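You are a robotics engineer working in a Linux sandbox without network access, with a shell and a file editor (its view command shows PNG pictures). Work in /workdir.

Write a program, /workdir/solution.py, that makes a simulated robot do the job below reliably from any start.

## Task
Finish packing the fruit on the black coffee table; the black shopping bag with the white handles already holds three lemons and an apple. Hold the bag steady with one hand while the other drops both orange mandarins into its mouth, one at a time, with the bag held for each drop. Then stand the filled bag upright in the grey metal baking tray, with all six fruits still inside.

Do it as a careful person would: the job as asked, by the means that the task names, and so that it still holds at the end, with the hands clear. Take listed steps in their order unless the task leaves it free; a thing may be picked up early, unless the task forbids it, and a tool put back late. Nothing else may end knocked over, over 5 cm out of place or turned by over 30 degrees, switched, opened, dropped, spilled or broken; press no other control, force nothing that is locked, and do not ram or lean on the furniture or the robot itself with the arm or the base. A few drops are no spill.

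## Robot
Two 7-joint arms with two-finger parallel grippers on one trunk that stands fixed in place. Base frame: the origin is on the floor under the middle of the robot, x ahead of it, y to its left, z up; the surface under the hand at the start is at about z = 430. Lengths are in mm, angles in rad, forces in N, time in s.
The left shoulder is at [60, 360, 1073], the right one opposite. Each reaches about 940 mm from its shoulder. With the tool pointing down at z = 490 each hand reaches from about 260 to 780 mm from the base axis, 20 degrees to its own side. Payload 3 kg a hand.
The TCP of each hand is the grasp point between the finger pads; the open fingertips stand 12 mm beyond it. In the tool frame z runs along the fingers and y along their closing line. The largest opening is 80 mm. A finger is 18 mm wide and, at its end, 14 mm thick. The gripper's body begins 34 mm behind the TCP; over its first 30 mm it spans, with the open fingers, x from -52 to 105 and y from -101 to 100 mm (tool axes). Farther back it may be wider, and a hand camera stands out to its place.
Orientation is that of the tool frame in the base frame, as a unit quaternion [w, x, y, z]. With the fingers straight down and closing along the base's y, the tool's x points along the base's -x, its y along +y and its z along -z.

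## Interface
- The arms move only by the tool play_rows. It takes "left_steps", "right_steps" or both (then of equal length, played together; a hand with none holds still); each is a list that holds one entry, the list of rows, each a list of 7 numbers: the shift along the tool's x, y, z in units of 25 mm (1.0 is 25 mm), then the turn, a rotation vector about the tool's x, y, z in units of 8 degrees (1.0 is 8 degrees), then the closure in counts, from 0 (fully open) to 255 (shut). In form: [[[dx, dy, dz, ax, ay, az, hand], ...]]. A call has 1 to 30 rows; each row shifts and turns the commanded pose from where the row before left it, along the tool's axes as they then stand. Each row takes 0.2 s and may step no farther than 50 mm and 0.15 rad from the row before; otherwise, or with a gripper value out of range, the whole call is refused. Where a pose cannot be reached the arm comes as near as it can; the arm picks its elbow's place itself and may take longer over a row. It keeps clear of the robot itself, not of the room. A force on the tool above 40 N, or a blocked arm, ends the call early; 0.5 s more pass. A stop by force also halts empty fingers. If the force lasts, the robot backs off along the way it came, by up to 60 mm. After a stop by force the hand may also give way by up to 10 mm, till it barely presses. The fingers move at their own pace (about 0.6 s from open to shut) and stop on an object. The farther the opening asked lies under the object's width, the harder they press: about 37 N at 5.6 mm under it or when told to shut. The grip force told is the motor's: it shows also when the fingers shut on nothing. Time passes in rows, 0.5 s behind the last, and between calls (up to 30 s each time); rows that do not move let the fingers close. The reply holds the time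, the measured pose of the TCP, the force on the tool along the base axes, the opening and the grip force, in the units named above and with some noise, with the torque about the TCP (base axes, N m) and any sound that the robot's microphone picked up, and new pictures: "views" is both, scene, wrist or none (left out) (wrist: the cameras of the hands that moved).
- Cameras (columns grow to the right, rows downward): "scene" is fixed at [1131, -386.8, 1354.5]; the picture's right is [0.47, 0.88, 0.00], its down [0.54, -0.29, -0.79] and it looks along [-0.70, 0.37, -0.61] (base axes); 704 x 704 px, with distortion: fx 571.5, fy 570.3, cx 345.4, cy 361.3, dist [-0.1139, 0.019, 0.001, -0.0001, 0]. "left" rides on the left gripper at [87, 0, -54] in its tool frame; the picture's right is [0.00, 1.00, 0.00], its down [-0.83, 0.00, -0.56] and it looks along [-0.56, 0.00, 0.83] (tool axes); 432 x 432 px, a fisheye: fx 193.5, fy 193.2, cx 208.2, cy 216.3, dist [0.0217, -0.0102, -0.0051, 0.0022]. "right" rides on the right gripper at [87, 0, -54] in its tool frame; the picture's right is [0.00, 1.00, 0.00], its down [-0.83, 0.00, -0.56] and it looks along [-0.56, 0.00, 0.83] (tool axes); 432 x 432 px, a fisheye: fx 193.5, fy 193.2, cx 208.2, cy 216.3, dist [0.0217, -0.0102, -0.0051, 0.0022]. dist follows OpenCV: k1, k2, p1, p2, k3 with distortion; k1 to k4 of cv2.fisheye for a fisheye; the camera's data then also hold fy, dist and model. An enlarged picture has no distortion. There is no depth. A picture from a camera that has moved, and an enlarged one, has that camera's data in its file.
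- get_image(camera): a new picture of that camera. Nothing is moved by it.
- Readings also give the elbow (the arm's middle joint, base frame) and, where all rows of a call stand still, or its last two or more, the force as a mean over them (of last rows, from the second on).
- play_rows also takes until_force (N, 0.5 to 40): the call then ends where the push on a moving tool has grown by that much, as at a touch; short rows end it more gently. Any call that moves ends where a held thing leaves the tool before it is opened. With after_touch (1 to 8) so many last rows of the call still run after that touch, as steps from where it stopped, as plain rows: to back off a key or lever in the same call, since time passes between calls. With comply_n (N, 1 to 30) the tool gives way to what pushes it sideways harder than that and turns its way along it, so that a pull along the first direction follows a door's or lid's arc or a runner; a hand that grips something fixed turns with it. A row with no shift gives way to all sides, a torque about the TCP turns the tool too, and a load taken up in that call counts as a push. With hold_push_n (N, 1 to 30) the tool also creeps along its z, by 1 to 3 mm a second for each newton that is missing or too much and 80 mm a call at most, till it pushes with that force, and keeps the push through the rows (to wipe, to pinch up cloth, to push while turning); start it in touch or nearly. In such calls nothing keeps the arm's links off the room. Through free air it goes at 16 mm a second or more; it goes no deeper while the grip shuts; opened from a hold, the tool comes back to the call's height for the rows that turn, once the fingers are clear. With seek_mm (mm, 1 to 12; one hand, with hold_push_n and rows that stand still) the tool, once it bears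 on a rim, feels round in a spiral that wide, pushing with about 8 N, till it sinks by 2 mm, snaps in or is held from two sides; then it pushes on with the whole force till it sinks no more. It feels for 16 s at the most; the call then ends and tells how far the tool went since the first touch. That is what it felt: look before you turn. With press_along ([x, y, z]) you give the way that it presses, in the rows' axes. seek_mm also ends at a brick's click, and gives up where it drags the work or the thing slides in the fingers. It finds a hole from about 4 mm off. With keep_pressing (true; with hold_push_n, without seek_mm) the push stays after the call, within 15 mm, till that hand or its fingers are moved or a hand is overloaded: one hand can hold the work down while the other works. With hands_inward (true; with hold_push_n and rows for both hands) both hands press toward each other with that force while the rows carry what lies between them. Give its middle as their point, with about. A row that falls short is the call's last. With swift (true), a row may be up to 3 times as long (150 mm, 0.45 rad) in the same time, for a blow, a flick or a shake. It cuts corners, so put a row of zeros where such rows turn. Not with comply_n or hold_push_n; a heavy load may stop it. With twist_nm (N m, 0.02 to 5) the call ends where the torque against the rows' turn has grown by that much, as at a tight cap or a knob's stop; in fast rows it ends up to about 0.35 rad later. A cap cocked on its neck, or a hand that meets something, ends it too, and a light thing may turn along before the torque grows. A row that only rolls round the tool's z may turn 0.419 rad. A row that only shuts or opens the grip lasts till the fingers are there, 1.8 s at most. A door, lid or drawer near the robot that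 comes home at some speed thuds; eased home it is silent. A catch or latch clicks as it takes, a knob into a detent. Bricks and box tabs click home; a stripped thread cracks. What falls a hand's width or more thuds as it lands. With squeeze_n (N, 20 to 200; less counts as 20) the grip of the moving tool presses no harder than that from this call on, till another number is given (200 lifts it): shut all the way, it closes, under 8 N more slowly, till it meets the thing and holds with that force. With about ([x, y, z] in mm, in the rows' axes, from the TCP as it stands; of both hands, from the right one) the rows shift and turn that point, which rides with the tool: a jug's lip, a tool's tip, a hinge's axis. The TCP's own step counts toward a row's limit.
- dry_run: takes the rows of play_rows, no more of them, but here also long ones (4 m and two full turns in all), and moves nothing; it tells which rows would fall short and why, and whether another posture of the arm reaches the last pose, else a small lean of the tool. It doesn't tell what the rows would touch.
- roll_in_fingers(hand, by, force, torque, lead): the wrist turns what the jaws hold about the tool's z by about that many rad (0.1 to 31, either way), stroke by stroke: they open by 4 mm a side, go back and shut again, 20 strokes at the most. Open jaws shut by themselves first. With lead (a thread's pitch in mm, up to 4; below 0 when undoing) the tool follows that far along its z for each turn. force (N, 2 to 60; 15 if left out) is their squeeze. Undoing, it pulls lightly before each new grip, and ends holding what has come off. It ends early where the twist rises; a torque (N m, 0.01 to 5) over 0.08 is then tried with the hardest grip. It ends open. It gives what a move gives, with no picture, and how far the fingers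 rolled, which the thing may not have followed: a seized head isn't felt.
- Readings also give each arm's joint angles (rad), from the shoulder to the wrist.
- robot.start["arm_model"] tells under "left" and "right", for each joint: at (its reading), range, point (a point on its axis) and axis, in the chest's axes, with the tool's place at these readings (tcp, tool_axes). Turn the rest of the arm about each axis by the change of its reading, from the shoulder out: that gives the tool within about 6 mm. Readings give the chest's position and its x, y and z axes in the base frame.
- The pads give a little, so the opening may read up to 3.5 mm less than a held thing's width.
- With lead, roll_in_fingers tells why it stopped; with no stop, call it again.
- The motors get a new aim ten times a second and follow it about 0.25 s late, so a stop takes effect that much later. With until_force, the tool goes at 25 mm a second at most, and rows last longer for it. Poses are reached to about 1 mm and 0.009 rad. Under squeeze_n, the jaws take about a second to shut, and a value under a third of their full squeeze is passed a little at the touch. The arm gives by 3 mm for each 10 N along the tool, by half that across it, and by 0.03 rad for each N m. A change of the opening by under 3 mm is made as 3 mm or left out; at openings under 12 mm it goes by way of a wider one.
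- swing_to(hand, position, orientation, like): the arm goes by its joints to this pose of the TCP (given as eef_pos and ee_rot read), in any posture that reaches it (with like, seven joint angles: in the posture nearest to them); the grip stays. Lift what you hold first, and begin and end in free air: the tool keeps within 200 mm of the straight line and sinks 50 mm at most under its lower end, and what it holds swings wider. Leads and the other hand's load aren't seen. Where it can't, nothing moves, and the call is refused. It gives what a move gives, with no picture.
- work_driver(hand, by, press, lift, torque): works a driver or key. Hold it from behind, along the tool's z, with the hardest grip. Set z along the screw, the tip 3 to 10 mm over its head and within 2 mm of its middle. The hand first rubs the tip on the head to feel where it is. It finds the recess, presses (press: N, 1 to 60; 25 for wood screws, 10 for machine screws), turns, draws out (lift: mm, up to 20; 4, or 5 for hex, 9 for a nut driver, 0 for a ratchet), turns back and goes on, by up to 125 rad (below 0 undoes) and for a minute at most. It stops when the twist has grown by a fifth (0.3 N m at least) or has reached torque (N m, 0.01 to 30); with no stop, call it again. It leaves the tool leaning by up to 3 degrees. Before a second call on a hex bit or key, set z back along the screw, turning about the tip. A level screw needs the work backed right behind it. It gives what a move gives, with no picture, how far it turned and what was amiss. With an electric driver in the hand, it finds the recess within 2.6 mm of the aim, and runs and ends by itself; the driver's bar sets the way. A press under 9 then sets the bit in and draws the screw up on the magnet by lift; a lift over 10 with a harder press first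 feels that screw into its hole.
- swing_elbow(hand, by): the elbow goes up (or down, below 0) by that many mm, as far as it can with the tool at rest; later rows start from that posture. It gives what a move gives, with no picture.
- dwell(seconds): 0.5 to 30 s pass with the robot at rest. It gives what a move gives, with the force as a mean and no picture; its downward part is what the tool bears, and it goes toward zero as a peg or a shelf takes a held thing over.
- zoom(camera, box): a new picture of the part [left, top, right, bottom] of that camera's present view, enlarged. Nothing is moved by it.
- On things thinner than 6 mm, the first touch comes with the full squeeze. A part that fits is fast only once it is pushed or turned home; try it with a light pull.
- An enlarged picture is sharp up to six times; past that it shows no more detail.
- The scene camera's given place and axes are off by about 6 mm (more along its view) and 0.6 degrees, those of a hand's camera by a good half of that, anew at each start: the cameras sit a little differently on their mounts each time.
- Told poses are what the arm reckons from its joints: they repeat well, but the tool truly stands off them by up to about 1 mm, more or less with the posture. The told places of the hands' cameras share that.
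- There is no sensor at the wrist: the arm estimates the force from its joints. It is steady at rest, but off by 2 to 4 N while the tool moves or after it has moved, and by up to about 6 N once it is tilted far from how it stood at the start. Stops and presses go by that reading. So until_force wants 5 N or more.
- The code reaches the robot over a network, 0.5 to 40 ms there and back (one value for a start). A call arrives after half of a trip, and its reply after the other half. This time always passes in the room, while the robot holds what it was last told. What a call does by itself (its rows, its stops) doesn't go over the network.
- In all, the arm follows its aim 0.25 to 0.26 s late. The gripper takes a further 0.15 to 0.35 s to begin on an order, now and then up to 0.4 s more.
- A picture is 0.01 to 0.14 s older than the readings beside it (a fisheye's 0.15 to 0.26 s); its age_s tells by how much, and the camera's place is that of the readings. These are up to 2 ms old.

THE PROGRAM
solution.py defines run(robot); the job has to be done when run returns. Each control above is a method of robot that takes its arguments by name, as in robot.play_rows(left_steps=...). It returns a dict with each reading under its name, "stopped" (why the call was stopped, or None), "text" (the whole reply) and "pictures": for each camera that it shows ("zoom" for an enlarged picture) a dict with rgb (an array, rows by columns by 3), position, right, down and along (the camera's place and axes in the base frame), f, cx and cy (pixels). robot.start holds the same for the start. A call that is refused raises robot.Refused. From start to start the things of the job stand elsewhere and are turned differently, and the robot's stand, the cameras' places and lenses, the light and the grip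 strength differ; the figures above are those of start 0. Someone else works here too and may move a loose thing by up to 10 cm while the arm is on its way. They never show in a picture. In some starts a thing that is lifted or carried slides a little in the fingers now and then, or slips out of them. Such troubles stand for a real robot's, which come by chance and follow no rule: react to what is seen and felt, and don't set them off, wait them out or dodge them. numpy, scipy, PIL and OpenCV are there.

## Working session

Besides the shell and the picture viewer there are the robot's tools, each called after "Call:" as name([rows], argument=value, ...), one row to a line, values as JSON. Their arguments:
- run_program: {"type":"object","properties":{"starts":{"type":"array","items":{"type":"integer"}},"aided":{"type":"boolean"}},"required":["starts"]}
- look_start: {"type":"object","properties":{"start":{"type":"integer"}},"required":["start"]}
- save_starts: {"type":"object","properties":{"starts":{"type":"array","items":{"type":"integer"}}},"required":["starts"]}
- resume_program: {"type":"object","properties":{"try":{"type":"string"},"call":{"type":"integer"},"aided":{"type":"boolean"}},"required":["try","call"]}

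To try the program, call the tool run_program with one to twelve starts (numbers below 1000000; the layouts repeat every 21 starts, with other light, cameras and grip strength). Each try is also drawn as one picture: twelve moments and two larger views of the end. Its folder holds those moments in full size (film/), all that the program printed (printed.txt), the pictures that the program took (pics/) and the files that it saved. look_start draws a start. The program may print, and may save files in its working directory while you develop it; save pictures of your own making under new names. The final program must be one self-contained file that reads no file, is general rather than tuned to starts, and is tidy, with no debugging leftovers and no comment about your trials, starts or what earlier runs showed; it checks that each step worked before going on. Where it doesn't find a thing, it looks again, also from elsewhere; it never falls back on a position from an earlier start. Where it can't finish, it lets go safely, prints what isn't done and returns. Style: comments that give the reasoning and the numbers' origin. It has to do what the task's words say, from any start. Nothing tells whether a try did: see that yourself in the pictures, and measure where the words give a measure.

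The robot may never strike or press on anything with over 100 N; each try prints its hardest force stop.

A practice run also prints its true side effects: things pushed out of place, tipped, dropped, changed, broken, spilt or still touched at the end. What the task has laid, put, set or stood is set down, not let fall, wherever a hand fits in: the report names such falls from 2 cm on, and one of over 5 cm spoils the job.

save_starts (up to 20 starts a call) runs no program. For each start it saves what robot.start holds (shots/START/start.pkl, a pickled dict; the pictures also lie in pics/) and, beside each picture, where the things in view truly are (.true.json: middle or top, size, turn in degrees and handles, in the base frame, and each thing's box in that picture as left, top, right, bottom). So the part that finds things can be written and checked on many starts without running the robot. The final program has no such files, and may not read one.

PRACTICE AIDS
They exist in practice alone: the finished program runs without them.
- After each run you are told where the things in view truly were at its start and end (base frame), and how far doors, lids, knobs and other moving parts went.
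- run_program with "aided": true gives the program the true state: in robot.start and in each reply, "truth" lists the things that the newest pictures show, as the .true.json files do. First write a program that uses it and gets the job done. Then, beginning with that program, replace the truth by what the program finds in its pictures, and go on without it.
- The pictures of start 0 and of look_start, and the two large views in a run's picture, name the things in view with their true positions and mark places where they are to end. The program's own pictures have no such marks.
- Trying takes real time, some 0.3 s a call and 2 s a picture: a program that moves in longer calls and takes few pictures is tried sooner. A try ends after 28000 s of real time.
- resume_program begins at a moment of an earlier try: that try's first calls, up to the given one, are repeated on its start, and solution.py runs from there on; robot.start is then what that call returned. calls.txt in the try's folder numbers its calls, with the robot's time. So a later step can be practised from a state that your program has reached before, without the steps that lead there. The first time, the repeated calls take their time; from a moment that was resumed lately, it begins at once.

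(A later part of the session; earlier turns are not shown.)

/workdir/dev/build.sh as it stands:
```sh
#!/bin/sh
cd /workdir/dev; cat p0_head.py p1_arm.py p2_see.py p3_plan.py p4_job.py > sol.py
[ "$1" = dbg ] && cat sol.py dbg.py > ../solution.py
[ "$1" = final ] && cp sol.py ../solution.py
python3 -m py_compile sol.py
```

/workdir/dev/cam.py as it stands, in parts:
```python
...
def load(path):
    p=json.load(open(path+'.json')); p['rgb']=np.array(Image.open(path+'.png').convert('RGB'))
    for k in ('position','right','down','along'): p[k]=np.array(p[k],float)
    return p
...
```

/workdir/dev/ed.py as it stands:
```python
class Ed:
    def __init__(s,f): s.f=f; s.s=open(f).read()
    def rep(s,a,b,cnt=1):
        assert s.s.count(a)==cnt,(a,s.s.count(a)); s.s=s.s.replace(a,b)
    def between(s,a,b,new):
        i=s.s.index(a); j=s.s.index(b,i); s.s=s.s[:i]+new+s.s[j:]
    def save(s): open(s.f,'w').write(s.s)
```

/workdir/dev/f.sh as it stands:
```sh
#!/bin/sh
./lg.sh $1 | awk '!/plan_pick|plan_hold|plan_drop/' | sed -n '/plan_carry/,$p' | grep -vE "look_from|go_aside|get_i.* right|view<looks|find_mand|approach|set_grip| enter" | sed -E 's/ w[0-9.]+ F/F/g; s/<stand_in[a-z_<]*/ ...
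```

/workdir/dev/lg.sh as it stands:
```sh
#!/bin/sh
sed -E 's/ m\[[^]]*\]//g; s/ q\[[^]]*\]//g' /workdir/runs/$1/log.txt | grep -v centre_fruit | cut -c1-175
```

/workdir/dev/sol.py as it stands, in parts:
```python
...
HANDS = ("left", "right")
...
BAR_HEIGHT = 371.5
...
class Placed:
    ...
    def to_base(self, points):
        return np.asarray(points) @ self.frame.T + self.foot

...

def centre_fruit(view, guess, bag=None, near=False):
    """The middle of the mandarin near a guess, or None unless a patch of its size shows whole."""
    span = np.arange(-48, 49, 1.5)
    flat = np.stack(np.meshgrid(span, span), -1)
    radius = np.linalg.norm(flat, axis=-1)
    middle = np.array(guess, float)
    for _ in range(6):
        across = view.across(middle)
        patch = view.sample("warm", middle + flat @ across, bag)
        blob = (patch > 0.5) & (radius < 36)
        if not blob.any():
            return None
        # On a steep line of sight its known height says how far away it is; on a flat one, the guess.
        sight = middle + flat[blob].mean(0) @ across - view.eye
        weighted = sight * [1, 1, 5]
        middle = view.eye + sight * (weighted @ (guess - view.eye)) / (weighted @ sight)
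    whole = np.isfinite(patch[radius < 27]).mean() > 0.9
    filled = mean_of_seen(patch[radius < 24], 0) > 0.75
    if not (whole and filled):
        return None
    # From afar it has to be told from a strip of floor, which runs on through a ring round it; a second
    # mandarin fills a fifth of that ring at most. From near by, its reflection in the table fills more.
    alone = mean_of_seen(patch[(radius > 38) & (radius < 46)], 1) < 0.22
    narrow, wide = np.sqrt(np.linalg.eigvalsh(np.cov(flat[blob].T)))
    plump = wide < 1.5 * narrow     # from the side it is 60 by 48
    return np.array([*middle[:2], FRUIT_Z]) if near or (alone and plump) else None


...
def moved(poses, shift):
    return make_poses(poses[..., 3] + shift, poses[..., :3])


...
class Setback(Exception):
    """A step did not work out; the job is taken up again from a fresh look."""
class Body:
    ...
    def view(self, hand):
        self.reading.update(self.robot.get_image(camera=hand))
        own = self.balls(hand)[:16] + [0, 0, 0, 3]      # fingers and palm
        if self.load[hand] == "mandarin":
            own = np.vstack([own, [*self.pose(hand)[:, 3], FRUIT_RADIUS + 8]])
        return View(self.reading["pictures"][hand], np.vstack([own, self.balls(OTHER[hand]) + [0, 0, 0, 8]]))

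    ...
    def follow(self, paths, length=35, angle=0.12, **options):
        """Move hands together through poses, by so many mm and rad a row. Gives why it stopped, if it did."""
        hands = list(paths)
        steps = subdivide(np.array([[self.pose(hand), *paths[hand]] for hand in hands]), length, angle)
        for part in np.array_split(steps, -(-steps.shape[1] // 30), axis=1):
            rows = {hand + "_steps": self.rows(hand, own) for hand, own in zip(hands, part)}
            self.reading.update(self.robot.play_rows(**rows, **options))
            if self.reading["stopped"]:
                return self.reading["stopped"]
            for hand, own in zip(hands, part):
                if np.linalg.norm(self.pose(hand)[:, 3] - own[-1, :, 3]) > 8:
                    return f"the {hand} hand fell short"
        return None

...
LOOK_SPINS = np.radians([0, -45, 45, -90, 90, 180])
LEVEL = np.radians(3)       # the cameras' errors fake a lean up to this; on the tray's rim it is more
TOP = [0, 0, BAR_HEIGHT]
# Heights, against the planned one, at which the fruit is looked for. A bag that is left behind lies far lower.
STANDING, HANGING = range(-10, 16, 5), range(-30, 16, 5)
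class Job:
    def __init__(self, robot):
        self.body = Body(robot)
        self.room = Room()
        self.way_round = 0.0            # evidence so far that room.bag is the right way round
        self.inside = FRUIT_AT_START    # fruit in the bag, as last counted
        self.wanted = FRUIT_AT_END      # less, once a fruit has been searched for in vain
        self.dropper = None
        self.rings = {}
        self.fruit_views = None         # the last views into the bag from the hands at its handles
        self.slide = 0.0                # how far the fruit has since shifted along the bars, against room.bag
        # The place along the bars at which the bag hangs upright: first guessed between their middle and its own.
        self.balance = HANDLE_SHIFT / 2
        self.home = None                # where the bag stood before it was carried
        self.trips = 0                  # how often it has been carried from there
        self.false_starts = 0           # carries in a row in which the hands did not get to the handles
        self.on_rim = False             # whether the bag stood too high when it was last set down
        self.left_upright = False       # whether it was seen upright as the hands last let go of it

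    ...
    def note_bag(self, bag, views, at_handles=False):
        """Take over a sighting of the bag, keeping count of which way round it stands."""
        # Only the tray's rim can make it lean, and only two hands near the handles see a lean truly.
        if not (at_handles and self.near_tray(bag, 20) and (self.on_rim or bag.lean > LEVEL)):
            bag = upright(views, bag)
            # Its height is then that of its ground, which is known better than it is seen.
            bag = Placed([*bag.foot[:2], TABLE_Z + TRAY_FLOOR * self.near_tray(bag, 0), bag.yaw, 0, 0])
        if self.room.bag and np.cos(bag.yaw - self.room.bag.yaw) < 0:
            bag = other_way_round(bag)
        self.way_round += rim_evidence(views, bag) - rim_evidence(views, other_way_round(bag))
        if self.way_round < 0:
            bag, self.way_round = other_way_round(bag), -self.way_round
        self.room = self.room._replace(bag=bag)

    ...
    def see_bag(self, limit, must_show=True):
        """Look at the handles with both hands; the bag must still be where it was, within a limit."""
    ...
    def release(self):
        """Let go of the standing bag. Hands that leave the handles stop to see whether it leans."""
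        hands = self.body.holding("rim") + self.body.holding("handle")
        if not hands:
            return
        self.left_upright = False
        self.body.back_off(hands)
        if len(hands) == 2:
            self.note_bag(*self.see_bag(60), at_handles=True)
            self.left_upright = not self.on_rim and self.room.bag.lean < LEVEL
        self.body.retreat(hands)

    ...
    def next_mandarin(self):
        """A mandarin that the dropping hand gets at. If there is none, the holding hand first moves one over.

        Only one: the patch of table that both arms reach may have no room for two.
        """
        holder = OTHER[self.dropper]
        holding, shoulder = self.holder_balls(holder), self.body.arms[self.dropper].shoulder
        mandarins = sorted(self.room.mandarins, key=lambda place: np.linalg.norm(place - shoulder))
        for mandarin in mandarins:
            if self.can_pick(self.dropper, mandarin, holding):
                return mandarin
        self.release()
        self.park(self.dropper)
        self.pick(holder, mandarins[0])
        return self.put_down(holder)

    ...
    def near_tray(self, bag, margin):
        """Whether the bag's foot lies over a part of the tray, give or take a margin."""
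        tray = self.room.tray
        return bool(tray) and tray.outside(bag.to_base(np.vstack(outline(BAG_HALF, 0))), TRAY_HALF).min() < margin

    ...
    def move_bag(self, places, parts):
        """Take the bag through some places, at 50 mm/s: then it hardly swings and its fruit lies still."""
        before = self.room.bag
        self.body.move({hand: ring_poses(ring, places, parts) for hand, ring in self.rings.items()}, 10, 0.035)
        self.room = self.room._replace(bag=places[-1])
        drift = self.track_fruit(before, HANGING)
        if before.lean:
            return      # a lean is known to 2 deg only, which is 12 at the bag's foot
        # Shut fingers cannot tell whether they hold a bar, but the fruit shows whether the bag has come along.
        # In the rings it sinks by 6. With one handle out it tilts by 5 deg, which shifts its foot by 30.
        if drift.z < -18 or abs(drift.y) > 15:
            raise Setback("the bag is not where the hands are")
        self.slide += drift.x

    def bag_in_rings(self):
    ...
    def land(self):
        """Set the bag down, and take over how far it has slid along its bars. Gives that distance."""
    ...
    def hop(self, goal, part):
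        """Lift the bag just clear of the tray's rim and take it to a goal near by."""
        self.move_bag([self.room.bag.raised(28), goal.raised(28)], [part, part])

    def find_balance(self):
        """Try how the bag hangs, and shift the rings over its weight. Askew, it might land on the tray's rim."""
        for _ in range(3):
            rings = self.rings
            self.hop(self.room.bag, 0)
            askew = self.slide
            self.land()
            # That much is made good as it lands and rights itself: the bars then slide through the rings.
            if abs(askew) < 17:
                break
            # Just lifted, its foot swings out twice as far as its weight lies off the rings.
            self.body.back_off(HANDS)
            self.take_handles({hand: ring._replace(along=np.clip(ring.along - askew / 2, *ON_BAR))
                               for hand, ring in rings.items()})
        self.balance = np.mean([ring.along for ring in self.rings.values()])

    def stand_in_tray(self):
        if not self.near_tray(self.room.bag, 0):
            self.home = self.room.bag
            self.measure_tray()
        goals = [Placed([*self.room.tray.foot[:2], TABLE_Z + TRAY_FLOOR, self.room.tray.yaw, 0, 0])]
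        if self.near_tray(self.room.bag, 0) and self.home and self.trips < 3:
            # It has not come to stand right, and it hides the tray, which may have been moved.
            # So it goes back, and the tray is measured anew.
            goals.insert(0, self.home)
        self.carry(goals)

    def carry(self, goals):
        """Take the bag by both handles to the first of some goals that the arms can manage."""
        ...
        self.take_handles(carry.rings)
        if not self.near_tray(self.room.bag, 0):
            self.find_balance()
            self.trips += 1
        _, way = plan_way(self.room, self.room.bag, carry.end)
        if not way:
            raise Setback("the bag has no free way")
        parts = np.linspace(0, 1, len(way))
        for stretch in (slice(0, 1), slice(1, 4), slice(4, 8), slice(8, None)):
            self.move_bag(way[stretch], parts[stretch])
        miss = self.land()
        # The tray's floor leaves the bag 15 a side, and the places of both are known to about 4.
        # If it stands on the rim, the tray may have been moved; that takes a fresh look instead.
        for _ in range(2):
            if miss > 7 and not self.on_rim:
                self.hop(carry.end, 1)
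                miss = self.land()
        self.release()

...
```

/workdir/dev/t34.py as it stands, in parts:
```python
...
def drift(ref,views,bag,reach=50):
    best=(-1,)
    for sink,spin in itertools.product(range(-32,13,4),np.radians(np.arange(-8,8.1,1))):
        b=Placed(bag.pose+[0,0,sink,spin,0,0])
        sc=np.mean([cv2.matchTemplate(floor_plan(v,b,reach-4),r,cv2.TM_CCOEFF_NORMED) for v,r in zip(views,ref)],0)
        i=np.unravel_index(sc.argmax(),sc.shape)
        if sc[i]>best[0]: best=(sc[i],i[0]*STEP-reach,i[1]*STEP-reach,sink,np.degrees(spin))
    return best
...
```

View /workdir/dev/v.png

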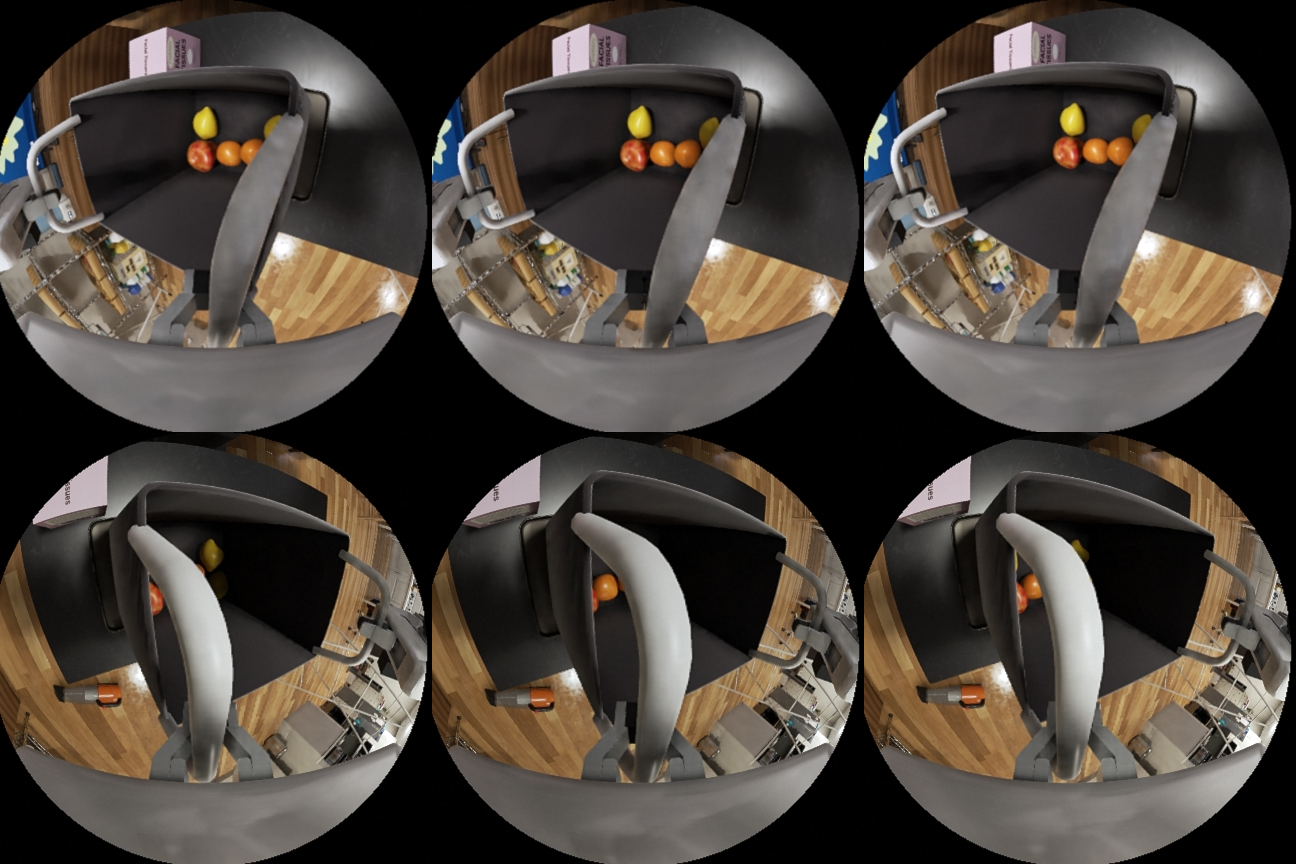

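```bash
cd /workdir/dev && cat > e59.py <<'EOF'
from ed import Ed
e=Ed('p4_job.py')
e.rep("""LEVEL = np.radians(3)       # the cameras' errors fake a lean up to this; on the tray's rim it is more
""","")
e.rep("""        self.on_rim = False             # whether the bag stood too high when it was last set down
""","""        self.on_rim = False             # whether the bag was felt or seen to stand on the tray's rim
""")
e.rep("""        if not (at_handles and self.near_tray(bag, 20) and (self.on_rim or bag.lean > LEVEL)):
""","""        if not (at_handles and self.on_rim and self.near_tray(bag, 20)):
""")
e.rep("""            self.note_bag(*self.see_bag(60), at_handles=True)
            self.left_upright = not self.on_rim and self.room.bag.lean < LEVEL
""","""            bag, views = self.see_bag(60)
            # On the rim it leans by over 3 deg, which takes its handles 20 off its foot. That shows in their tilt,
            # and in their shift against where the foot was set down. Either alone may be off by as much.
            by_tilt, by_shift = ((bag.to_base(TOP) - foot)[:2] for foot in (bag.foot, self.room.bag.foot))
            self.on_rim = self.on_rim or by_tilt @ by_shift > 14 ** 2
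            self.note_bag(bag, views, at_handles=True)
            self.left_upright = not self.on_rim
""")
e.between("""        if before.lean:
""","""        self.slide += drift.x
""","""        # Shut fingers cannot tell whether they hold a bar. But with one handle out the bag tilts by 5 deg,
        # which shifts its fruit by 30; with both out the fruit stays low, and the bag's 9 N are not felt.
        weight = -sum(self.body.reading[hand + "_wrist_force"][2] for hand in HANDS)
        astray = abs(drift.y) > 15 or (drift.z < -18 and weight < 4)
        if astray and not self.on_rim:      # off the rim it rights itself, which shifts the fruit too
            raise Setback("the bag is not where the hands are")
        self.on_rim = False
""")
e.rep("""    def find_balance(self):
""","""    def travel(self, way, parts):
        \"\"\"Take the bag along a way, with a look at its fruit after each stretch, and land it. Gives the miss.\"\"\"
        for stretch in (slice(0, 1), slice(1, 4), slice(4, 8), slice(8, None)):
            self.move_bag(way[stretch], parts[stretch])
        return self.land()

    def find_balance(self):
""")
e.rep("""        if not self.near_tray(self.room.bag, 0):
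            self.find_balance()
""","""        from_home = not self.near_tray(self.room.bag, 0)
        if from_home:
            self.find_balance()
""")
e.between("""        for stretch in (slice(0, 1), slice(1, 4), slice(4, 8), slice(8, None)):
            self.move_bag(way[stretch], parts[stretch])
        miss = self.land()
""","""        self.release()

    def look_into_bag""","""        miss = self.travel(way, parts)
        # The tray's floor leaves the bag 15 a side, and the places of both are known to about 4.
        for _ in range(2):
            if miss > 7 and not self.on_rim:
                self.hop(carry.end, 1)
                miss = self.land()
        if self.on_rim and from_home and self.trips < TRIPS:
            # The tray may have been moved. The hands that still hold the bag take it back the way it came.
            self.travel(way[::-1], parts[::-1])
""")
e.rep("self.home and self.trips < 3:","self.home and self.trips < TRIPS:")
e.rep("""TOP = [0, 0, BAR_HEIGHT]
""","""TRIPS = 3       # to the tray; after the last one a leaning bag is set right where it stands
TOP = [0, 0, BAR_HEIGHT]
""")
e.save()
EOF
python3 e59.py && ./build.sh && grep -n "LEVEL\|\.lean" sol.py; awk 'length>120' sol.py; sed -n '/def move_bag/,/def bag_in_rings/p;/def stand_in_tray/,/def look_into_bag/p' sol.py
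```

```text
236:        self.foot, self.yaw, self.lean = self.pose[:3], self.pose[3], np.hypot(*self.pose[4:])
1368:        if not bag.lean:
    def move_bag(self, places, parts):
        """Take the bag through some places, at 50 mm/s: then it hardly swings and its fruit lies still."""
        before = self.room.bag
        self.body.move({hand: ring_poses(ring, places, parts) for hand, ring in self.rings.items()}, 10, 0.035)
        self.room = self.room._replace(bag=places[-1])
        drift = self.track_fruit(before, HANGING)
        # Shut fingers cannot tell whether they hold a bar. But with one handle out the bag tilts by 5 deg,
        # which shifts its fruit by 30; with both out the fruit stays low, and the bag's 9 N are not felt.
        weight = -sum(self.body.reading[hand + "_wrist_force"][2] for hand in HANDS)
        astray = abs(drift.y) > 15 or (drift.z < -18 and weight < 4)
        if astray and not self.on_rim:      # off the rim it rights itself, which shifts the fruit too
            raise Setback("the bag is not where the hands are")
        self.on_rim = False
        self.slide += drift.x

    def bag_in_rings(self):
    def stand_in_tray(self):
        if not self.near_tray(self.room.bag, 0):
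            self.home = self.room.bag
            self.measure_tray()
        goals = [Placed([*self.room.tray.foot[:2], TABLE_Z + TRAY_FLOOR, self.room.tray.yaw, 0, 0])]
        if self.near_tray(self.room.bag, 0) and self.home and self.trips < TRIPS:
            # It has not come to stand right, and it hides the tray, which may have been moved.
            # So it goes back, and the tray is measured anew.
            goals.insert(0, self.home)
        self.carry(goals)

    def carry(self, goals):
        """Take the bag by both handles to the first of some goals that the arms can manage."""
        self.park(*HANDS)
        joints = {hand: self.body.joints(hand) for hand in HANDS}
        # The first arm may bar the second one's way in; then they try it the other way round.
        order = (self.bag_hand(), OTHER[self.bag_hand()])[::-1 if self.false_starts % 2 else 1]
        self.false_starts += 1
        carries = (plan_carry(self.body.arms, joints, order[0], self.room, goal, self.balance) for goal in goals)
        carry = next(filter(None, carries), None)
        if carry is None:
            raise Setback("the arms cannot carry the bag to the tray")
        for hand in order:
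            self.body.enter(hand, carry.plans[hand])
        self.false_starts = 0
        self.take_handles(carry.rings)
        from_home = not self.near_tray(self.room.bag, 0)
        if from_home:
            self.find_balance()
            self.trips += 1
        _, way = plan_way(self.room, self.room.bag, carry.end)
        if not way:
            raise Setback("the bag has no free way")
        parts = np.linspace(0, 1, len(way))
        miss = self.travel(way, parts)
        # The tray's floor leaves the bag 15 a side, and the places of both are known to about 4.
        for _ in range(2):
            if miss > 7 and not self.on_rim:
                self.hop(carry.end, 1)
                miss = self.land()
        if self.on_rim and from_home and self.trips < TRIPS:
            # The tray may have been moved. The hands that still hold the bag take it back the way it came.
            self.travel(way[::-1], parts[::-1])
        self.release()

    def look_into_bag(self, views):
```

```bash
cd /workdir/dev && for f in ../runs/0[23]*/log.txt; do grep -A1 "set_down.*STOP" $f | sed -E 's/ m\[[^]]*\]//g; s/ q\[[^]]*\]//g; s/ w[0-9.]+ F/F/g' | grep set_down | cut -c1-190 | sed "s|^|$(echo $f | cut -d/ -f3) |"; done; echo; cat ../runs/0[23]*/log.txt | grep -c "set_down"; cat sol.py dbg.py inj.py > ../solution.py
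```

```text
020_start12 103 t196 play_ set_down<recover<advance  | l [423, 55, 816]F[0, -2, 0] | r [606, -107, 813]F[1, 1, -3] STOP stopped in row 3 (left hand): the force on the tool changed by as much as was aske
020_start20 114 t202 play_ set_down<stand_in_tray<advance  | l [503, -167, 796]F[1, 3, 2] | r [492, -401, 796]F[-1, 0, 0] STOP stopped in row 9 (right hand): the force on the tool changed by as much as 
022_start71 344 t565 play_ set_down<hop<stand_in_tray<advance  | l [625, 372, 792]F[-2, -3, 5] | r [604, 133, 790]F[0, -1, 2] STOP stopped in row 10 (left hand): the force on the tool changed by as much
025_start20 103 t178 play_ set_down<land<stand_in_tray<advance  | l [498, -149, 797]F[2, 2, -1] | r [497, -386, 798]F[0, -1, -1] STOP stopped in row 10 (right hand): the force on the tool changed by as 
025_start8 199 t365 play_ set_down<recover<advance  | l [620, 209, 810]F[-4, 2, 9] | r [636, -27, 805]F[-3, -11, 7] STOP stopped in row 6 (left hand): the force on the tool changed by as much as was as
026_start8 149 t267 play_ set_down<recover<advance  | l [641, 105, 809]F[0, 3, -1] | r [651, -138, 804]F[-1, -3, 0] STOP stopped in row 6 (left hand): the force on the tool changed by as much as was as
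027_start3 115 t185 play_ set_down<land<carry<stand_in_tray<advance  | l [573, -142, 797]F[0, 1, -1] | r [574, -376, 794]F[-1, -1, 2] STOP stopped in row 10 (left hand): the force on the tool changed b
027_start3 116 t186 play_ set_down<land<carry<stand_in_tray<advance  | r [575, -380, 791]F[-1, 0, 1] 
027_start8 149 t267 play_ set_down<recover<advance  | l [636, 104, 812]F[0, 5, -1] | r [649, -139, 807]F[0, -4, -1] STOP stopped in row 5 (left hand): the force on the tool changed by as much as was as
027_start8 150 t269 play_ set_down<recover<advance  | r [648, -136, 789]F[-1, -2, 1] 
028_start17 97 t168 play_ set_down<land<carry<stand_in_tray<advance  | l [402, -358, 795]F[-3, -1, 3] | r [639, -290, 792]F[0, 0, 1] STOP stopped in row 11 (left hand): the force on the tool changed by 
028_start17 98 t169 play_ set_down<land<carry<stand_in_tray<advance  | r [639, -291, 790]F[0, 0, 0] STOP stopped in row 3 (right hand): the force on the tool changed by as much as was asked; the command

166
```

Call:
run_program(starts=[17,7,3,8,20,1], aided=true)

```text
start 17: the program ran to its end; ended at 299 s after 195 calls; force stops 0; side effects: none; picture: runs/034_start17/film.png
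truly, at the start (base frame, mm): shopping bag middle [395.0, 180.0, 619.0], turned 0.0 degrees; mandarin middle [588.0, 19.0, 454.0], turned -173.0 degrees; mandarin middle [353.0, -29.0, 454.0], turned -109.0 degrees; baking sheet middle [529.0, -365.0, 439.0], turned 15.0 degrees
truly, at the end (base frame, mm): shopping bag middle [524.0, -363.0, 623.0], turned 104.0 degrees; mandarin middle [548.0, -352.0, 462.0], turned 144.0 degrees; mandarin middle [480.0, -306.0, 467.0], turned 51.0 degrees; baking sheet middle [529.0, -365.0, 439.0], turned 15.0 degrees
Setback: it found no way there; nothing moved
INJECT tray (-35, 0)
Done: the bag stands in the tray with all its fruit.

start 7: the program ran to its end; ended at 341 s after 208 calls; force stops 0; side effects: none; picture: runs/034_start7/film.png
truly, at the start (base frame, mm): shopping bag middle [440.0, 314.0, 619.0], turned 0.0 degrees; mandarin middle [598.0, 227.0, 454.0], turned -176.0 degrees; mandarin middle [385.0, 116.0, 454.0], turned -153.0 degrees; baking sheet middle [578.0, -284.0, 439.0], turned -82.0 degrees
truly, at the end (base frame, mm): shopping bag middle [575.0, -281.0, 623.0], turned 8.0 degrees; mandarin middle [578.0, -311.0, 466.0], turned -2.0 degrees; mandarin middle [645.0, -284.0, 467.0], turned 111.0 degrees; baking sheet middle [578.0, -283.0, 439.0], turned -82.0 degrees
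INJECT tray (32, 20)
Done: the bag stands in the tray with all its fruit.

start 3: the program ran to its end; ended at 306 s after 217 calls; force stops 0; side effects: none; picture: runs/034_start3/film.png
truly, at the start (base frame, mm): shopping bag middle [491.0, 180.0, 619.0], turned 0.0 degrees; mandarin middle [585.0, -31.0, 454.0], turned -10.0 degrees; mandarin middle [348.0, -38.0, 454.0], turned -66.0 degrees; baking sheet middle [541.0, -260.0, 439.0], turned 90.0 degrees
truly, at the end (base frame, mm): shopping bag middle [545.0, -259.0, 623.0], turned 0.0 degrees; mandarin middle [577.0, -280.0, 462.0], turned -133.0 degrees; mandarin middle [500.0, -246.0, 462.0], turned 56.0 degrees; baking sheet middle [541.0, -260.0, 439.0], turned 90.0 degrees
INJECT mand (45, -30)
Setback: the mandarin is no longer where it was
INJECT tray (40, 0)
Done: the bag stands in the tray with all its fruit.

start 8: the program ran to its end; ended at 400 s after 259 calls; force stops 0; side effects: none; picture: runs/034_start8/film.png
truly, at the start (base frame, mm): shopping bag middle [691.0, -280.0, 619.0], turned 180.0 degrees; mandarin middle [522.0, -185.0, 454.0], turned 140.0 degrees; mandarin middle [605.0, -89.0, 454.0], turned 91.0 degrees; baking sheet middle [587.0, 251.0, 439.0], turned -84.0 degrees
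truly, at the end (base frame, mm): shopping bag middle [589.0, 251.0, 623.0], turned -174.0 degrees; mandarin middle [657.0, 259.0, 467.0], turned -2.0 degrees; mandarin middle [603.0, 237.0, 462.0], turned 50.0 degrees; baking sheet middle [587.0, 252.0, 439.0], turned -83.0 degrees
INJECT ring left
Setback: left the tool
Done: the bag stands in the tray with all its fruit.

start 20: the program ran to its end; ended at 266 s after 186 calls; force stops 0; side effects: none; picture: runs/034_start20/film.png
truly, at the start (base frame, mm): shopping bag middle [440.0, 243.0, 619.0], turned 0.0 degrees; mandarin middle [541.0, 54.0, 454.0], turned 94.0 degrees; mandarin middle [357.0, 57.0, 454.0], turned 11.0 degrees; baking sheet middle [490.0, -197.0, 439.0], turned 90.0 degrees
truly, at the end (base frame, mm): shopping bag middle [481.0, -198.0, 623.0], turned 0.0 degrees; mandarin middle [465.0, -227.0, 462.0], turned 96.0 degrees; mandarin middle [552.0, -172.0, 466.0], turned -73.0 degrees; baking sheet middle [490.0, -202.0, 439.0], turned 90.0 degrees
INJECT slip 60
Setback: the right hand does not hold the mandarin
INJECT tray (0, -70)
Done: the bag stands in the tray with all its fruit.

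start 1: the program ran to its end; ended at 225 s after 150 calls; force stops 0; side effects: none; picture: runs/034_start1/film.png
truly, at the start (base frame, mm): shopping bag middle [499.0, 180.0, 619.0], turned 0.0 degrees; mandarin middle [529.0, -72.0, 454.0], turned 129.0 degrees; mandarin middle [413.0, -24.0, 454.0], turned 95.0 degrees; baking sheet middle [603.0, -350.0, 439.0], turned 97.0 degrees
truly, at the end (base frame, mm): shopping bag middle [608.0, -352.0, 623.0], turned 7.0 degrees; mandarin middle [615.0, -362.0, 466.0], turned 111.0 degrees; mandarin middle [540.0, -373.0, 466.0], turned 137.0 degrees; baking sheet middle [603.0, -350.0, 439.0], turned 97.0 degrees
INJECT tray (-30, 25)
INJECT bag2 (50, -50)
Setback: the bag is no longer where it was
Done: the bag stands in the tray with all its fruit.
```

```bash
cd /workdir/dev && ./build.sh final; cp sol.py old/sol_e59.py; sed -n 1,80p ../runs/029_start206/calls.txt | tr '\n' ';' | sed 's/ s / /g; s/get_image/img/g; s/play_rows/rows/g'; echo; python3 - <<'EOF'
import glob,json
for f in sorted(glob.glob('/workdir/runs/029_start206/pics/*.json'))[:26]:
    print(f.split('/')[-1][:-5],[int(v) for v in json.load(open(f))['position']],end='; ')
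EOF
./lg.sh 030_start206 | grep -E "see_mand|put_down" | cut -c1-150; grep centre_fruit ../runs/030_start206/log.txt | tr -d ' \n' | sed 's/centre_fruit//g' | cut -c1-900
```

```text
1 1.7 swing_to;2 3.2 swing_to;3 3.2 img;4 3.2 img;5 9.6 swing_to;6 10.9 rows;7 10.9 img;8 10.9 img;9 12.1 rows;10 15.6 rows;11 15.6 img;12 15.6 img;13 20.1 rows;14 23.6 swing_to;15 26.4 rows;16 26.4 img;17 27.3 rows;18 30.6 rows;19 30.6 img;20 33.1 rows;21 37.8 rows;22 42.1 swing_to;23 42.1 img;24 46.2 swing_to;25 47.1 rows;26 48.0 rows;27 51.3 rows;28 53.2 rows;29 54.9 rows;30 54.9 img;31 58.1 swing_to;32 60.8 rows;33 60.8 img;34 61.7 rows;35 65.2 rows;36 65.2 img;37 69.9 rows;38 72.2 swing_to;39 72.2 img;40 75.1 swing_to;41 78.0 rows;42 78.0 img;43 78.9 rows;44 82.2 rows;45 82.2 img;46 84.6 rows;47 89.1 rows;48 93.1 swing_to;49 93.1 img;50 97.3 swing_to;51 98.2 rows;52 99.1 rows;53 102.4 rows;54 104.1 rows;55 105.8 rows;56 105.8 img;57 107.9 rows;58 109.4 rows;59 111.1 rows;60 113.5 swing_to;61 116.6 swing_to;62 116.6 img;63 116.6 img;64 118.5 swing_to;65 119.6 rows;66 119.6 img;67 120.9 rows;68 122.5 swing_to;69 125.1 swing_to;70 127.7 rows;71 127.7 img;72 130.2 rows;73 134.3 swing_to;74 136.2 rows;75 136.3 img;76 138.8 rows;77 141.7 swing_to;78 152.5 swing_to;79 153.4 rows;80 157.4 swing_to;
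000_left [394, 180, 1167]; 000_right [440, -192, 1119]; 000_scene [354, -941, 1326]; 003_left [520, 289, 1099]; 004_right [520, -290, 1099]; 008_left [495, 183, 891]; 009_right [519, -290, 1099]; 013_left [495, 154, 796]; 014_right [519, -290, 1099]; 019_right [417, -140, 580]; 023_right [404, -117, 484]; 029_right [520, -291, 1099]; 038_left [495, 154, 796]; 042_right [572, -128, 563]; 046_right [578, -84, 469]; 050_right [519, -290, 1100]; 054_right [587, 4, 633]; 057_right [578, 61, 548]; 064_right [519, -290, 1100]; 073_left [495, 154, 796]; 080_left [520, 290, 1098]; 081_right [519, -291, 1099]; 085_left [399, 183, 931]; 091_right [527, -369, 780]; 096_right [526, -368, 779]; 105_left [516, 274, 930]; 16 t28 get_i view<see_mandarin<pick<pack<advance  right s[396, 181, 619, 0, 0] b[529, -365, 439, 15, 0] 
19 t32 get_i view<see_mandarin<pick<pack<advance  right s[396, 181, 619, 0, 0] b[529, -365, 439, 15, 0] 
34 t63 get_i view<see_mandarin<pick<pack<advance  right s[396, 180, 619, 0, 0] b[529, -365, 439, 15, 0] 
37 t67 get_i view<see_mandarin<pick<pack<advance  right s[396, 180, 619, 0, 0] b[529, -365, 439, 15, 0] 
[585.7,15.5]None[587.5,13.9][354.3,-33.3]None[354.1,-31.5][356.6,-36.8][585.6,13.0]None[589.5,16.0][585.8,4.1]NoneNoneNoneNoneNoneNone
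```

```bash
cd /workdir/dev && python3 - <<'EOF'
import cv2,numpy as np
P='/workdir/runs/029_start206/pics/'
cv2.imwrite('v.png',np.hstack([cv2.imread(P+n+'.png') for n in ('042_right','046_right','057_right')]))
EOF
cat > ../solution.py <<'EOF'
import numpy as np
def run(robot):
    s = robot.start
    print({k: np.round(s[k], 1).tolist() for k in ('right_eef_pos', 'right_ee_rot', 'right_wrist_force')}, s.get('stopped'))
    r = robot.get_image(camera='right')
    print([(t['name'], t['centre']) for t in r['truth'] if t['name'] == 'mandarin'])
EOF
```

```text
(no output)
```

View /workdir/dev/v.png

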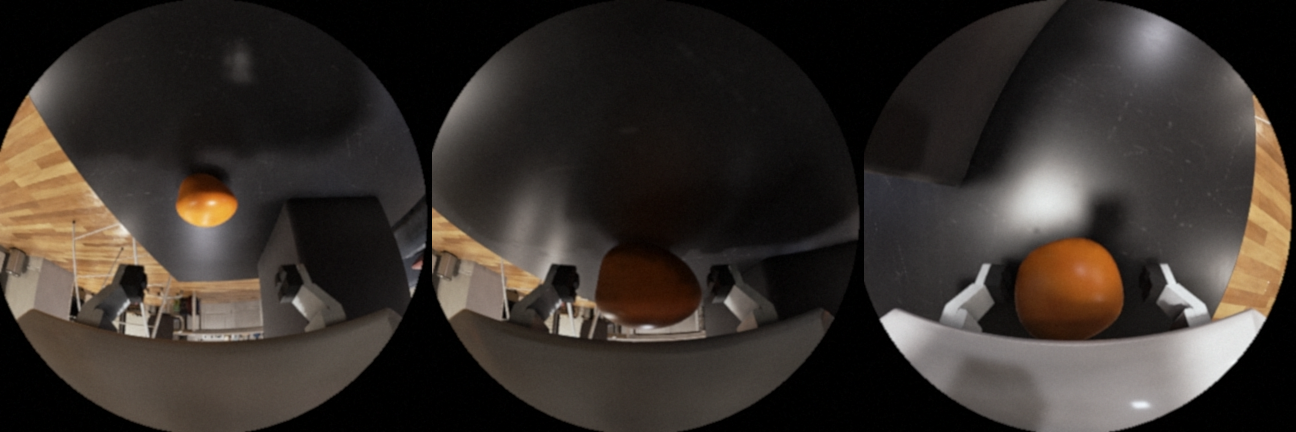

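Call:
resume_program(try="029_start206", call=35, aided=true)

```text
start 206: the program ran to its end; ended at 64 s after 1 calls; force stops 0; side effects: shopper is still touched; picture: runs/035_start206/film.png
truly, at the start (base frame, mm): shopping bag middle [395.0, 180.0, 619.0], turned 0.0 degrees; mandarin middle [588.0, 19.0, 454.0], turned -173.0 degrees; mandarin middle [353.0, -29.0, 454.0], turned -109.0 degrees; baking sheet middle [529.0, -365.0, 439.0], turned 15.0 degrees
truly, at the end (base frame, mm): shopping bag middle [397.0, 181.0, 619.0], turned -1.0 degrees; mandarin middle [588.0, 19.0, 454.0], turned -173.0 degrees; mandarin middle [437.0, 223.0, 459.0], turned -15.0 degrees; baking sheet middle [529.0, -365.0, 439.0], turned 15.0 degrees; apple middle [448.0, 100.0, 468.0], turned 0.0 degrees; lemon middle [376.0, 100.0, 461.0], turned -4.0 degrees; lemon middle [451.0, 279.0, 463.0], turned -2.0 degrees; lemon middle [378.0, 260.0, 461.0], turned -2.0 degrees
{'right_eef_pos': [589.7, 16.4, 456.2], 'right_ee_rot': [0.2, -0.7, 0.7, 0.1], 'right_wrist_force': [-0.4, -1.4, 0.7]} None
[('mandarin', [588.0, 19.0, 454.0]), ('mandarin', [437.0, 223.0, 459.0])]
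```

```bash
cd /workdir/dev && ./build.sh final && cmp sol.py ../solution.py && python3 - <<'EOF'
import ast,re
s=open('/workdir/solution.py').read(); t=ast.parse(s)
names=[n.name for n in ast.walk(t) if isinstance(n,(ast.FunctionDef,ast.ClassDef))]+[x.id for n in t.body if isinstance(n,ast.Assign) for y in n.targets for x in ast.walk(y) if isinstance(x,ast.Name)]
print('unused:',[n for n in names if len(re.findall(r'\b'+n+r'\b',s))<2])
print('attrs:',[a for a in set(re.findall(r'self\.(\w+)',s)) if len(re.findall(r'\.'+a+r'\b',s))<2 and a not in names])
print(re.findall(r'(?i).*\b(?:truth|trial|debug|pickle|open\(|layout|earlier run|tries).*',s))
EOF
```

```text
unused: []
attrs: ['clutter']
[]
```

Call:
run_program(starts=[212,213,214,215,216,217,218,219,220,221,222,223])

```text
start 212: the program ran to its end; ended at 192 s after 125 calls; force stops 0; side effects: none; picture: runs/036_start212/film.png
truly, at the start (base frame, mm): shopping bag middle [440.0, 283.0, 619.0], turned 0.0 degrees; mandarin middle [590.0, 87.0, 454.0], turned 142.0 degrees; mandarin middle [401.0, 90.0, 454.0], turned -95.0 degrees; baking sheet middle [629.0, -242.0, 439.0], turned -97.0 degrees
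truly, at the end (base frame, mm): shopping bag middle [632.0, -238.0, 623.0], turned -6.0 degrees; mandarin middle [704.0, -213.0, 468.0], turned -164.0 degrees; mandarin middle [652.0, -269.0, 466.0], turned 21.0 degrees; baking sheet middle [629.0, -242.0, 439.0], turned -97.0 degrees
Done: the bag stands in the tray with all its fruit.

start 213: the program ran to its end; ended at 172 s after 110 calls; force stops 0; side effects: none; picture: runs/036_start213/film.png
truly, at the start (base frame, mm): shopping bag middle [491.0, 180.0, 619.0], turned 0.0 degrees; mandarin middle [585.0, -31.0, 454.0], turned -10.0 degrees; mandarin middle [348.0, -38.0, 454.0], turned -66.0 degrees; baking sheet middle [541.0, -260.0, 439.0], turned 90.0 degrees
truly, at the end (base frame, mm): shopping bag middle [550.0, -255.0, 623.0], turned 0.0 degrees; mandarin middle [551.0, -271.0, 462.0], turned -178.0 degrees; mandarin middle [480.0, -240.0, 466.0], turned 54.0 degrees; baking sheet middle [541.0, -260.0, 439.0], turned 90.0 degrees
Done: the bag stands in the tray with all its fruit.

start 214: the program ran to its end; ended at 186 s after 131 calls; force stops 0; side effects: none; picture: runs/036_start214/film.png
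truly, at the start (base frame, mm): shopping bag middle [472.0, 130.0, 619.0], turned 0.0 degrees; mandarin middle [631.0, -81.0, 454.0], turned 61.0 degrees; mandarin middle [496.0, -81.0, 454.0], turned 138.0 degrees; baking sheet middle [445.0, -297.0, 439.0], turned -1.0 degrees
truly, at the end (base frame, mm): shopping bag middle [444.0, -300.0, 623.0], turned 89.0 degrees; mandarin middle [475.0, -339.0, 466.0], turned -138.0 degrees; mandarin middle [414.0, -366.0, 466.0], turned 70.0 degrees; baking sheet middle [445.0, -297.0, 439.0], turned -1.0 degrees
Done: the bag stands in the tray with all its fruit.

start 215: the program ran to its end; ended at 171 s after 110 calls; force stops 0; side effects: none; picture: runs/036_start215/film.png
truly, at the start (base frame, mm): shopping bag middle [440.0, 318.0, 619.0], turned 0.0 degrees; mandarin middle [528.0, 67.0, 454.0], turned 162.0 degrees; mandarin middle [383.0, 22.0, 454.0], turned 66.0 degrees; baking sheet middle [583.0, -251.0, 439.0], turned -23.0 degrees
truly, at the end (base frame, mm): shopping bag middle [587.0, -252.0, 623.0], turned 67.0 degrees; mandarin middle [617.0, -204.0, 466.0], turned 107.0 degrees; mandarin middle [598.0, -257.0, 462.0], turned -170.0 degrees; baking sheet middle [583.0, -251.0, 439.0], turned -23.0 degrees
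Done: the bag stands in the tray with all its fruit.

start 216: the program ran to its end; ended at 175 s after 110 calls; force stops 0; side effects: none; picture: runs/036_start216/film.png
truly, at the start (base frame, mm): shopping bag middle [440.0, 294.0, 619.0], turned 0.0 degrees; mandarin middle [580.0, 54.0, 454.0], turned 0.0 degrees; mandarin middle [359.0, 94.0, 454.0], turned -18.0 degrees; baking sheet middle [574.0, -137.0, 439.0], turned 174.0 degrees
truly, at the end (base frame, mm): shopping bag middle [582.0, -138.0, 623.0], turned 84.0 degrees; mandarin middle [549.0, -165.0, 462.0], turned 46.0 degrees; mandarin middle [598.0, -70.0, 466.0], turned 7.0 degrees; baking sheet middle [574.0, -137.0, 439.0], turned 174.0 degrees
Done: the bag stands in the tray with all its fruit.

start 217: the program ran to its end; ended at 230 s after 137 calls; force stops 0; side effects: none; picture: runs/036_start217/film.png
truly, at the start (base frame, mm): shopping bag middle [440.0, 314.0, 619.0], turned 0.0 degrees; mandarin middle [598.0, 227.0, 454.0], turned -176.0 degrees; mandarin middle [385.0, 116.0, 454.0], turned -153.0 degrees; baking sheet middle [578.0, -284.0, 439.0], turned -82.0 degrees
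truly, at the end (base frame, mm): shopping bag middle [582.0, -282.0, 623.0], turned 7.0 degrees; mandarin middle [551.0, -318.0, 466.0], turned -94.0 degrees; mandarin middle [651.0, -290.0, 467.0], turned 111.0 degrees; baking sheet middle [578.0, -284.0, 439.0], turned -82.0 degrees
Done: the bag stands in the tray with all its fruit.

start 218: the program ran to its end; ended at 281 s after 166 calls; force stops 0; side effects: none; picture: runs/036_start218/film.png
truly, at the start (base frame, mm): shopping bag middle [691.0, -280.0, 619.0], turned -180.0 degrees; mandarin middle [522.0, -185.0, 454.0], turned 141.0 degrees; mandarin middle [605.0, -89.0, 454.0], turned 91.0 degrees; baking sheet middle [587.0, 251.0, 439.0], turned -83.0 degrees
truly, at the end (base frame, mm): shopping bag middle [591.0, 255.0, 623.0], turned -175.0 degrees; mandarin middle [566.0, 211.0, 466.0], turned 124.0 degrees; mandarin middle [655.0, 266.0, 462.0], turned 124.0 degrees; baking sheet middle [587.0, 251.0, 439.0], turned -84.0 degrees
Done: the bag stands in the tray with all its fruit.

start 219: the program ran to its end; ended at 187 s after 125 calls; force stops 0; side effects: none; picture: runs/036_start219/film.png
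truly, at the start (base frame, mm): shopping bag middle [486.0, 230.0, 619.0], turned 0.0 degrees; mandarin middle [616.0, 21.0, 454.0], turned 166.0 degrees; mandarin middle [527.0, 30.0, 454.0], turned -68.0 degrees; baking sheet middle [536.0, -210.0, 439.0], turned 90.0 degrees
truly, at the end (base frame, mm): shopping bag middle [536.0, -204.0, 623.0], turned 1.0 degrees; mandarin middle [509.0, -171.0, 466.0], turned -136.0 degrees; mandarin middle [468.0, -235.0, 466.0], turned -134.0 degrees; baking sheet middle [536.0, -210.0, 439.0], turned 90.0 degrees
Done: the bag stands in the tray with all its fruit.

start 220: the program ran to its end; ended at 156 s after 106 calls; force stops 0; side effects: none; picture: runs/036_start220/film.png
truly, at the start (base frame, mm): shopping bag middle [440.0, 330.0, 619.0], turned 0.0 degrees; mandarin middle [600.0, 19.0, 454.0], turned 15.0 degrees; mandarin middle [377.0, 121.0, 454.0], turned -22.0 degrees; baking sheet middle [527.0, -328.0, 439.0], turned -96.0 degrees
truly, at the end (base frame, mm): shopping bag middle [522.0, -327.0, 623.0], turned -6.0 degrees; mandarin middle [491.0, -345.0, 466.0], turned -150.0 degrees; mandarin middle [583.0, -311.0, 462.0], turned -123.0 degrees; baking sheet middle [527.0, -328.0, 439.0], turned -96.0 degrees
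Done: the bag stands in the tray with all its fruit.

start 221: the program ran to its end; ended at 165 s after 110 calls; force stops 0; side effects: none; picture: runs/036_start221/film.png
truly, at the start (base frame, mm): shopping bag middle [504.0, 180.0, 619.0], turned 0.0 degrees; mandarin middle [644.0, -60.0, 454.0], turned 0.0 degrees; mandarin middle [436.0, -23.0, 454.0], turned 156.0 degrees; baking sheet middle [554.0, -260.0, 439.0], turned 90.0 degrees
truly, at the end (base frame, mm): shopping bag middle [557.0, -259.0, 623.0], turned 0.0 degrees; mandarin middle [492.0, -238.0, 462.0], turned -138.0 degrees; mandarin middle [585.0, -261.0, 466.0], turned -114.0 degrees; baking sheet middle [554.0, -260.0, 439.0], turned 90.0 degrees
Done: the bag stands in the tray with all its fruit.

start 222: the program ran to its end; ended at 189 s after 111 calls; force stops 0; side effects: none; picture: runs/036_start222/film.png
truly, at the start (base frame, mm): shopping bag middle [440.0, 224.0, 619.0], turned 0.0 degrees; mandarin middle [557.0, -32.0, 454.0], turned 23.0 degrees; mandarin middle [343.0, 23.0, 454.0], turned 52.0 degrees; baking sheet middle [568.0, -295.0, 439.0], turned 6.0 degrees
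truly, at the end (base frame, mm): shopping bag middle [573.0, -293.0, 623.0], turned 95.0 degrees; mandarin middle [588.0, -321.0, 466.0], turned 68.0 degrees; mandarin middle [551.0, -274.0, 462.0], turned -46.0 degrees; baking sheet middle [568.0, -295.0, 439.0], turned 6.0 degrees
Done: the bag stands in the tray with all its fruit.

start 223: the program ran to its end; ended at 203 s after 114 calls; force stops 0; side effects: none; picture: runs/036_start223/film.png
truly, at the start (base frame, mm): shopping bag middle [333.0, 230.0, 619.0], turned 0.0 degrees; mandarin middle [544.0, -25.0, 454.0], turned 64.0 degrees; mandarin middle [370.0, 36.0, 454.0], turned 0.0 degrees; baking sheet middle [457.0, -258.0, 439.0], turned 9.0 degrees
truly, at the end (base frame, mm): shopping bag middle [458.0, -267.0, 623.0], turned 97.0 degrees; mandarin middle [421.0, -261.0, 466.0], turned -112.0 degrees; mandarin middle [424.0, -202.0, 466.0], turned -13.0 degrees; baking sheet middle [457.0, -258.0, 439.0], turned 9.0 degrees
Setback: it found no way there; nothing moved
Done: the bag stands in the tray with all its fruit.
```

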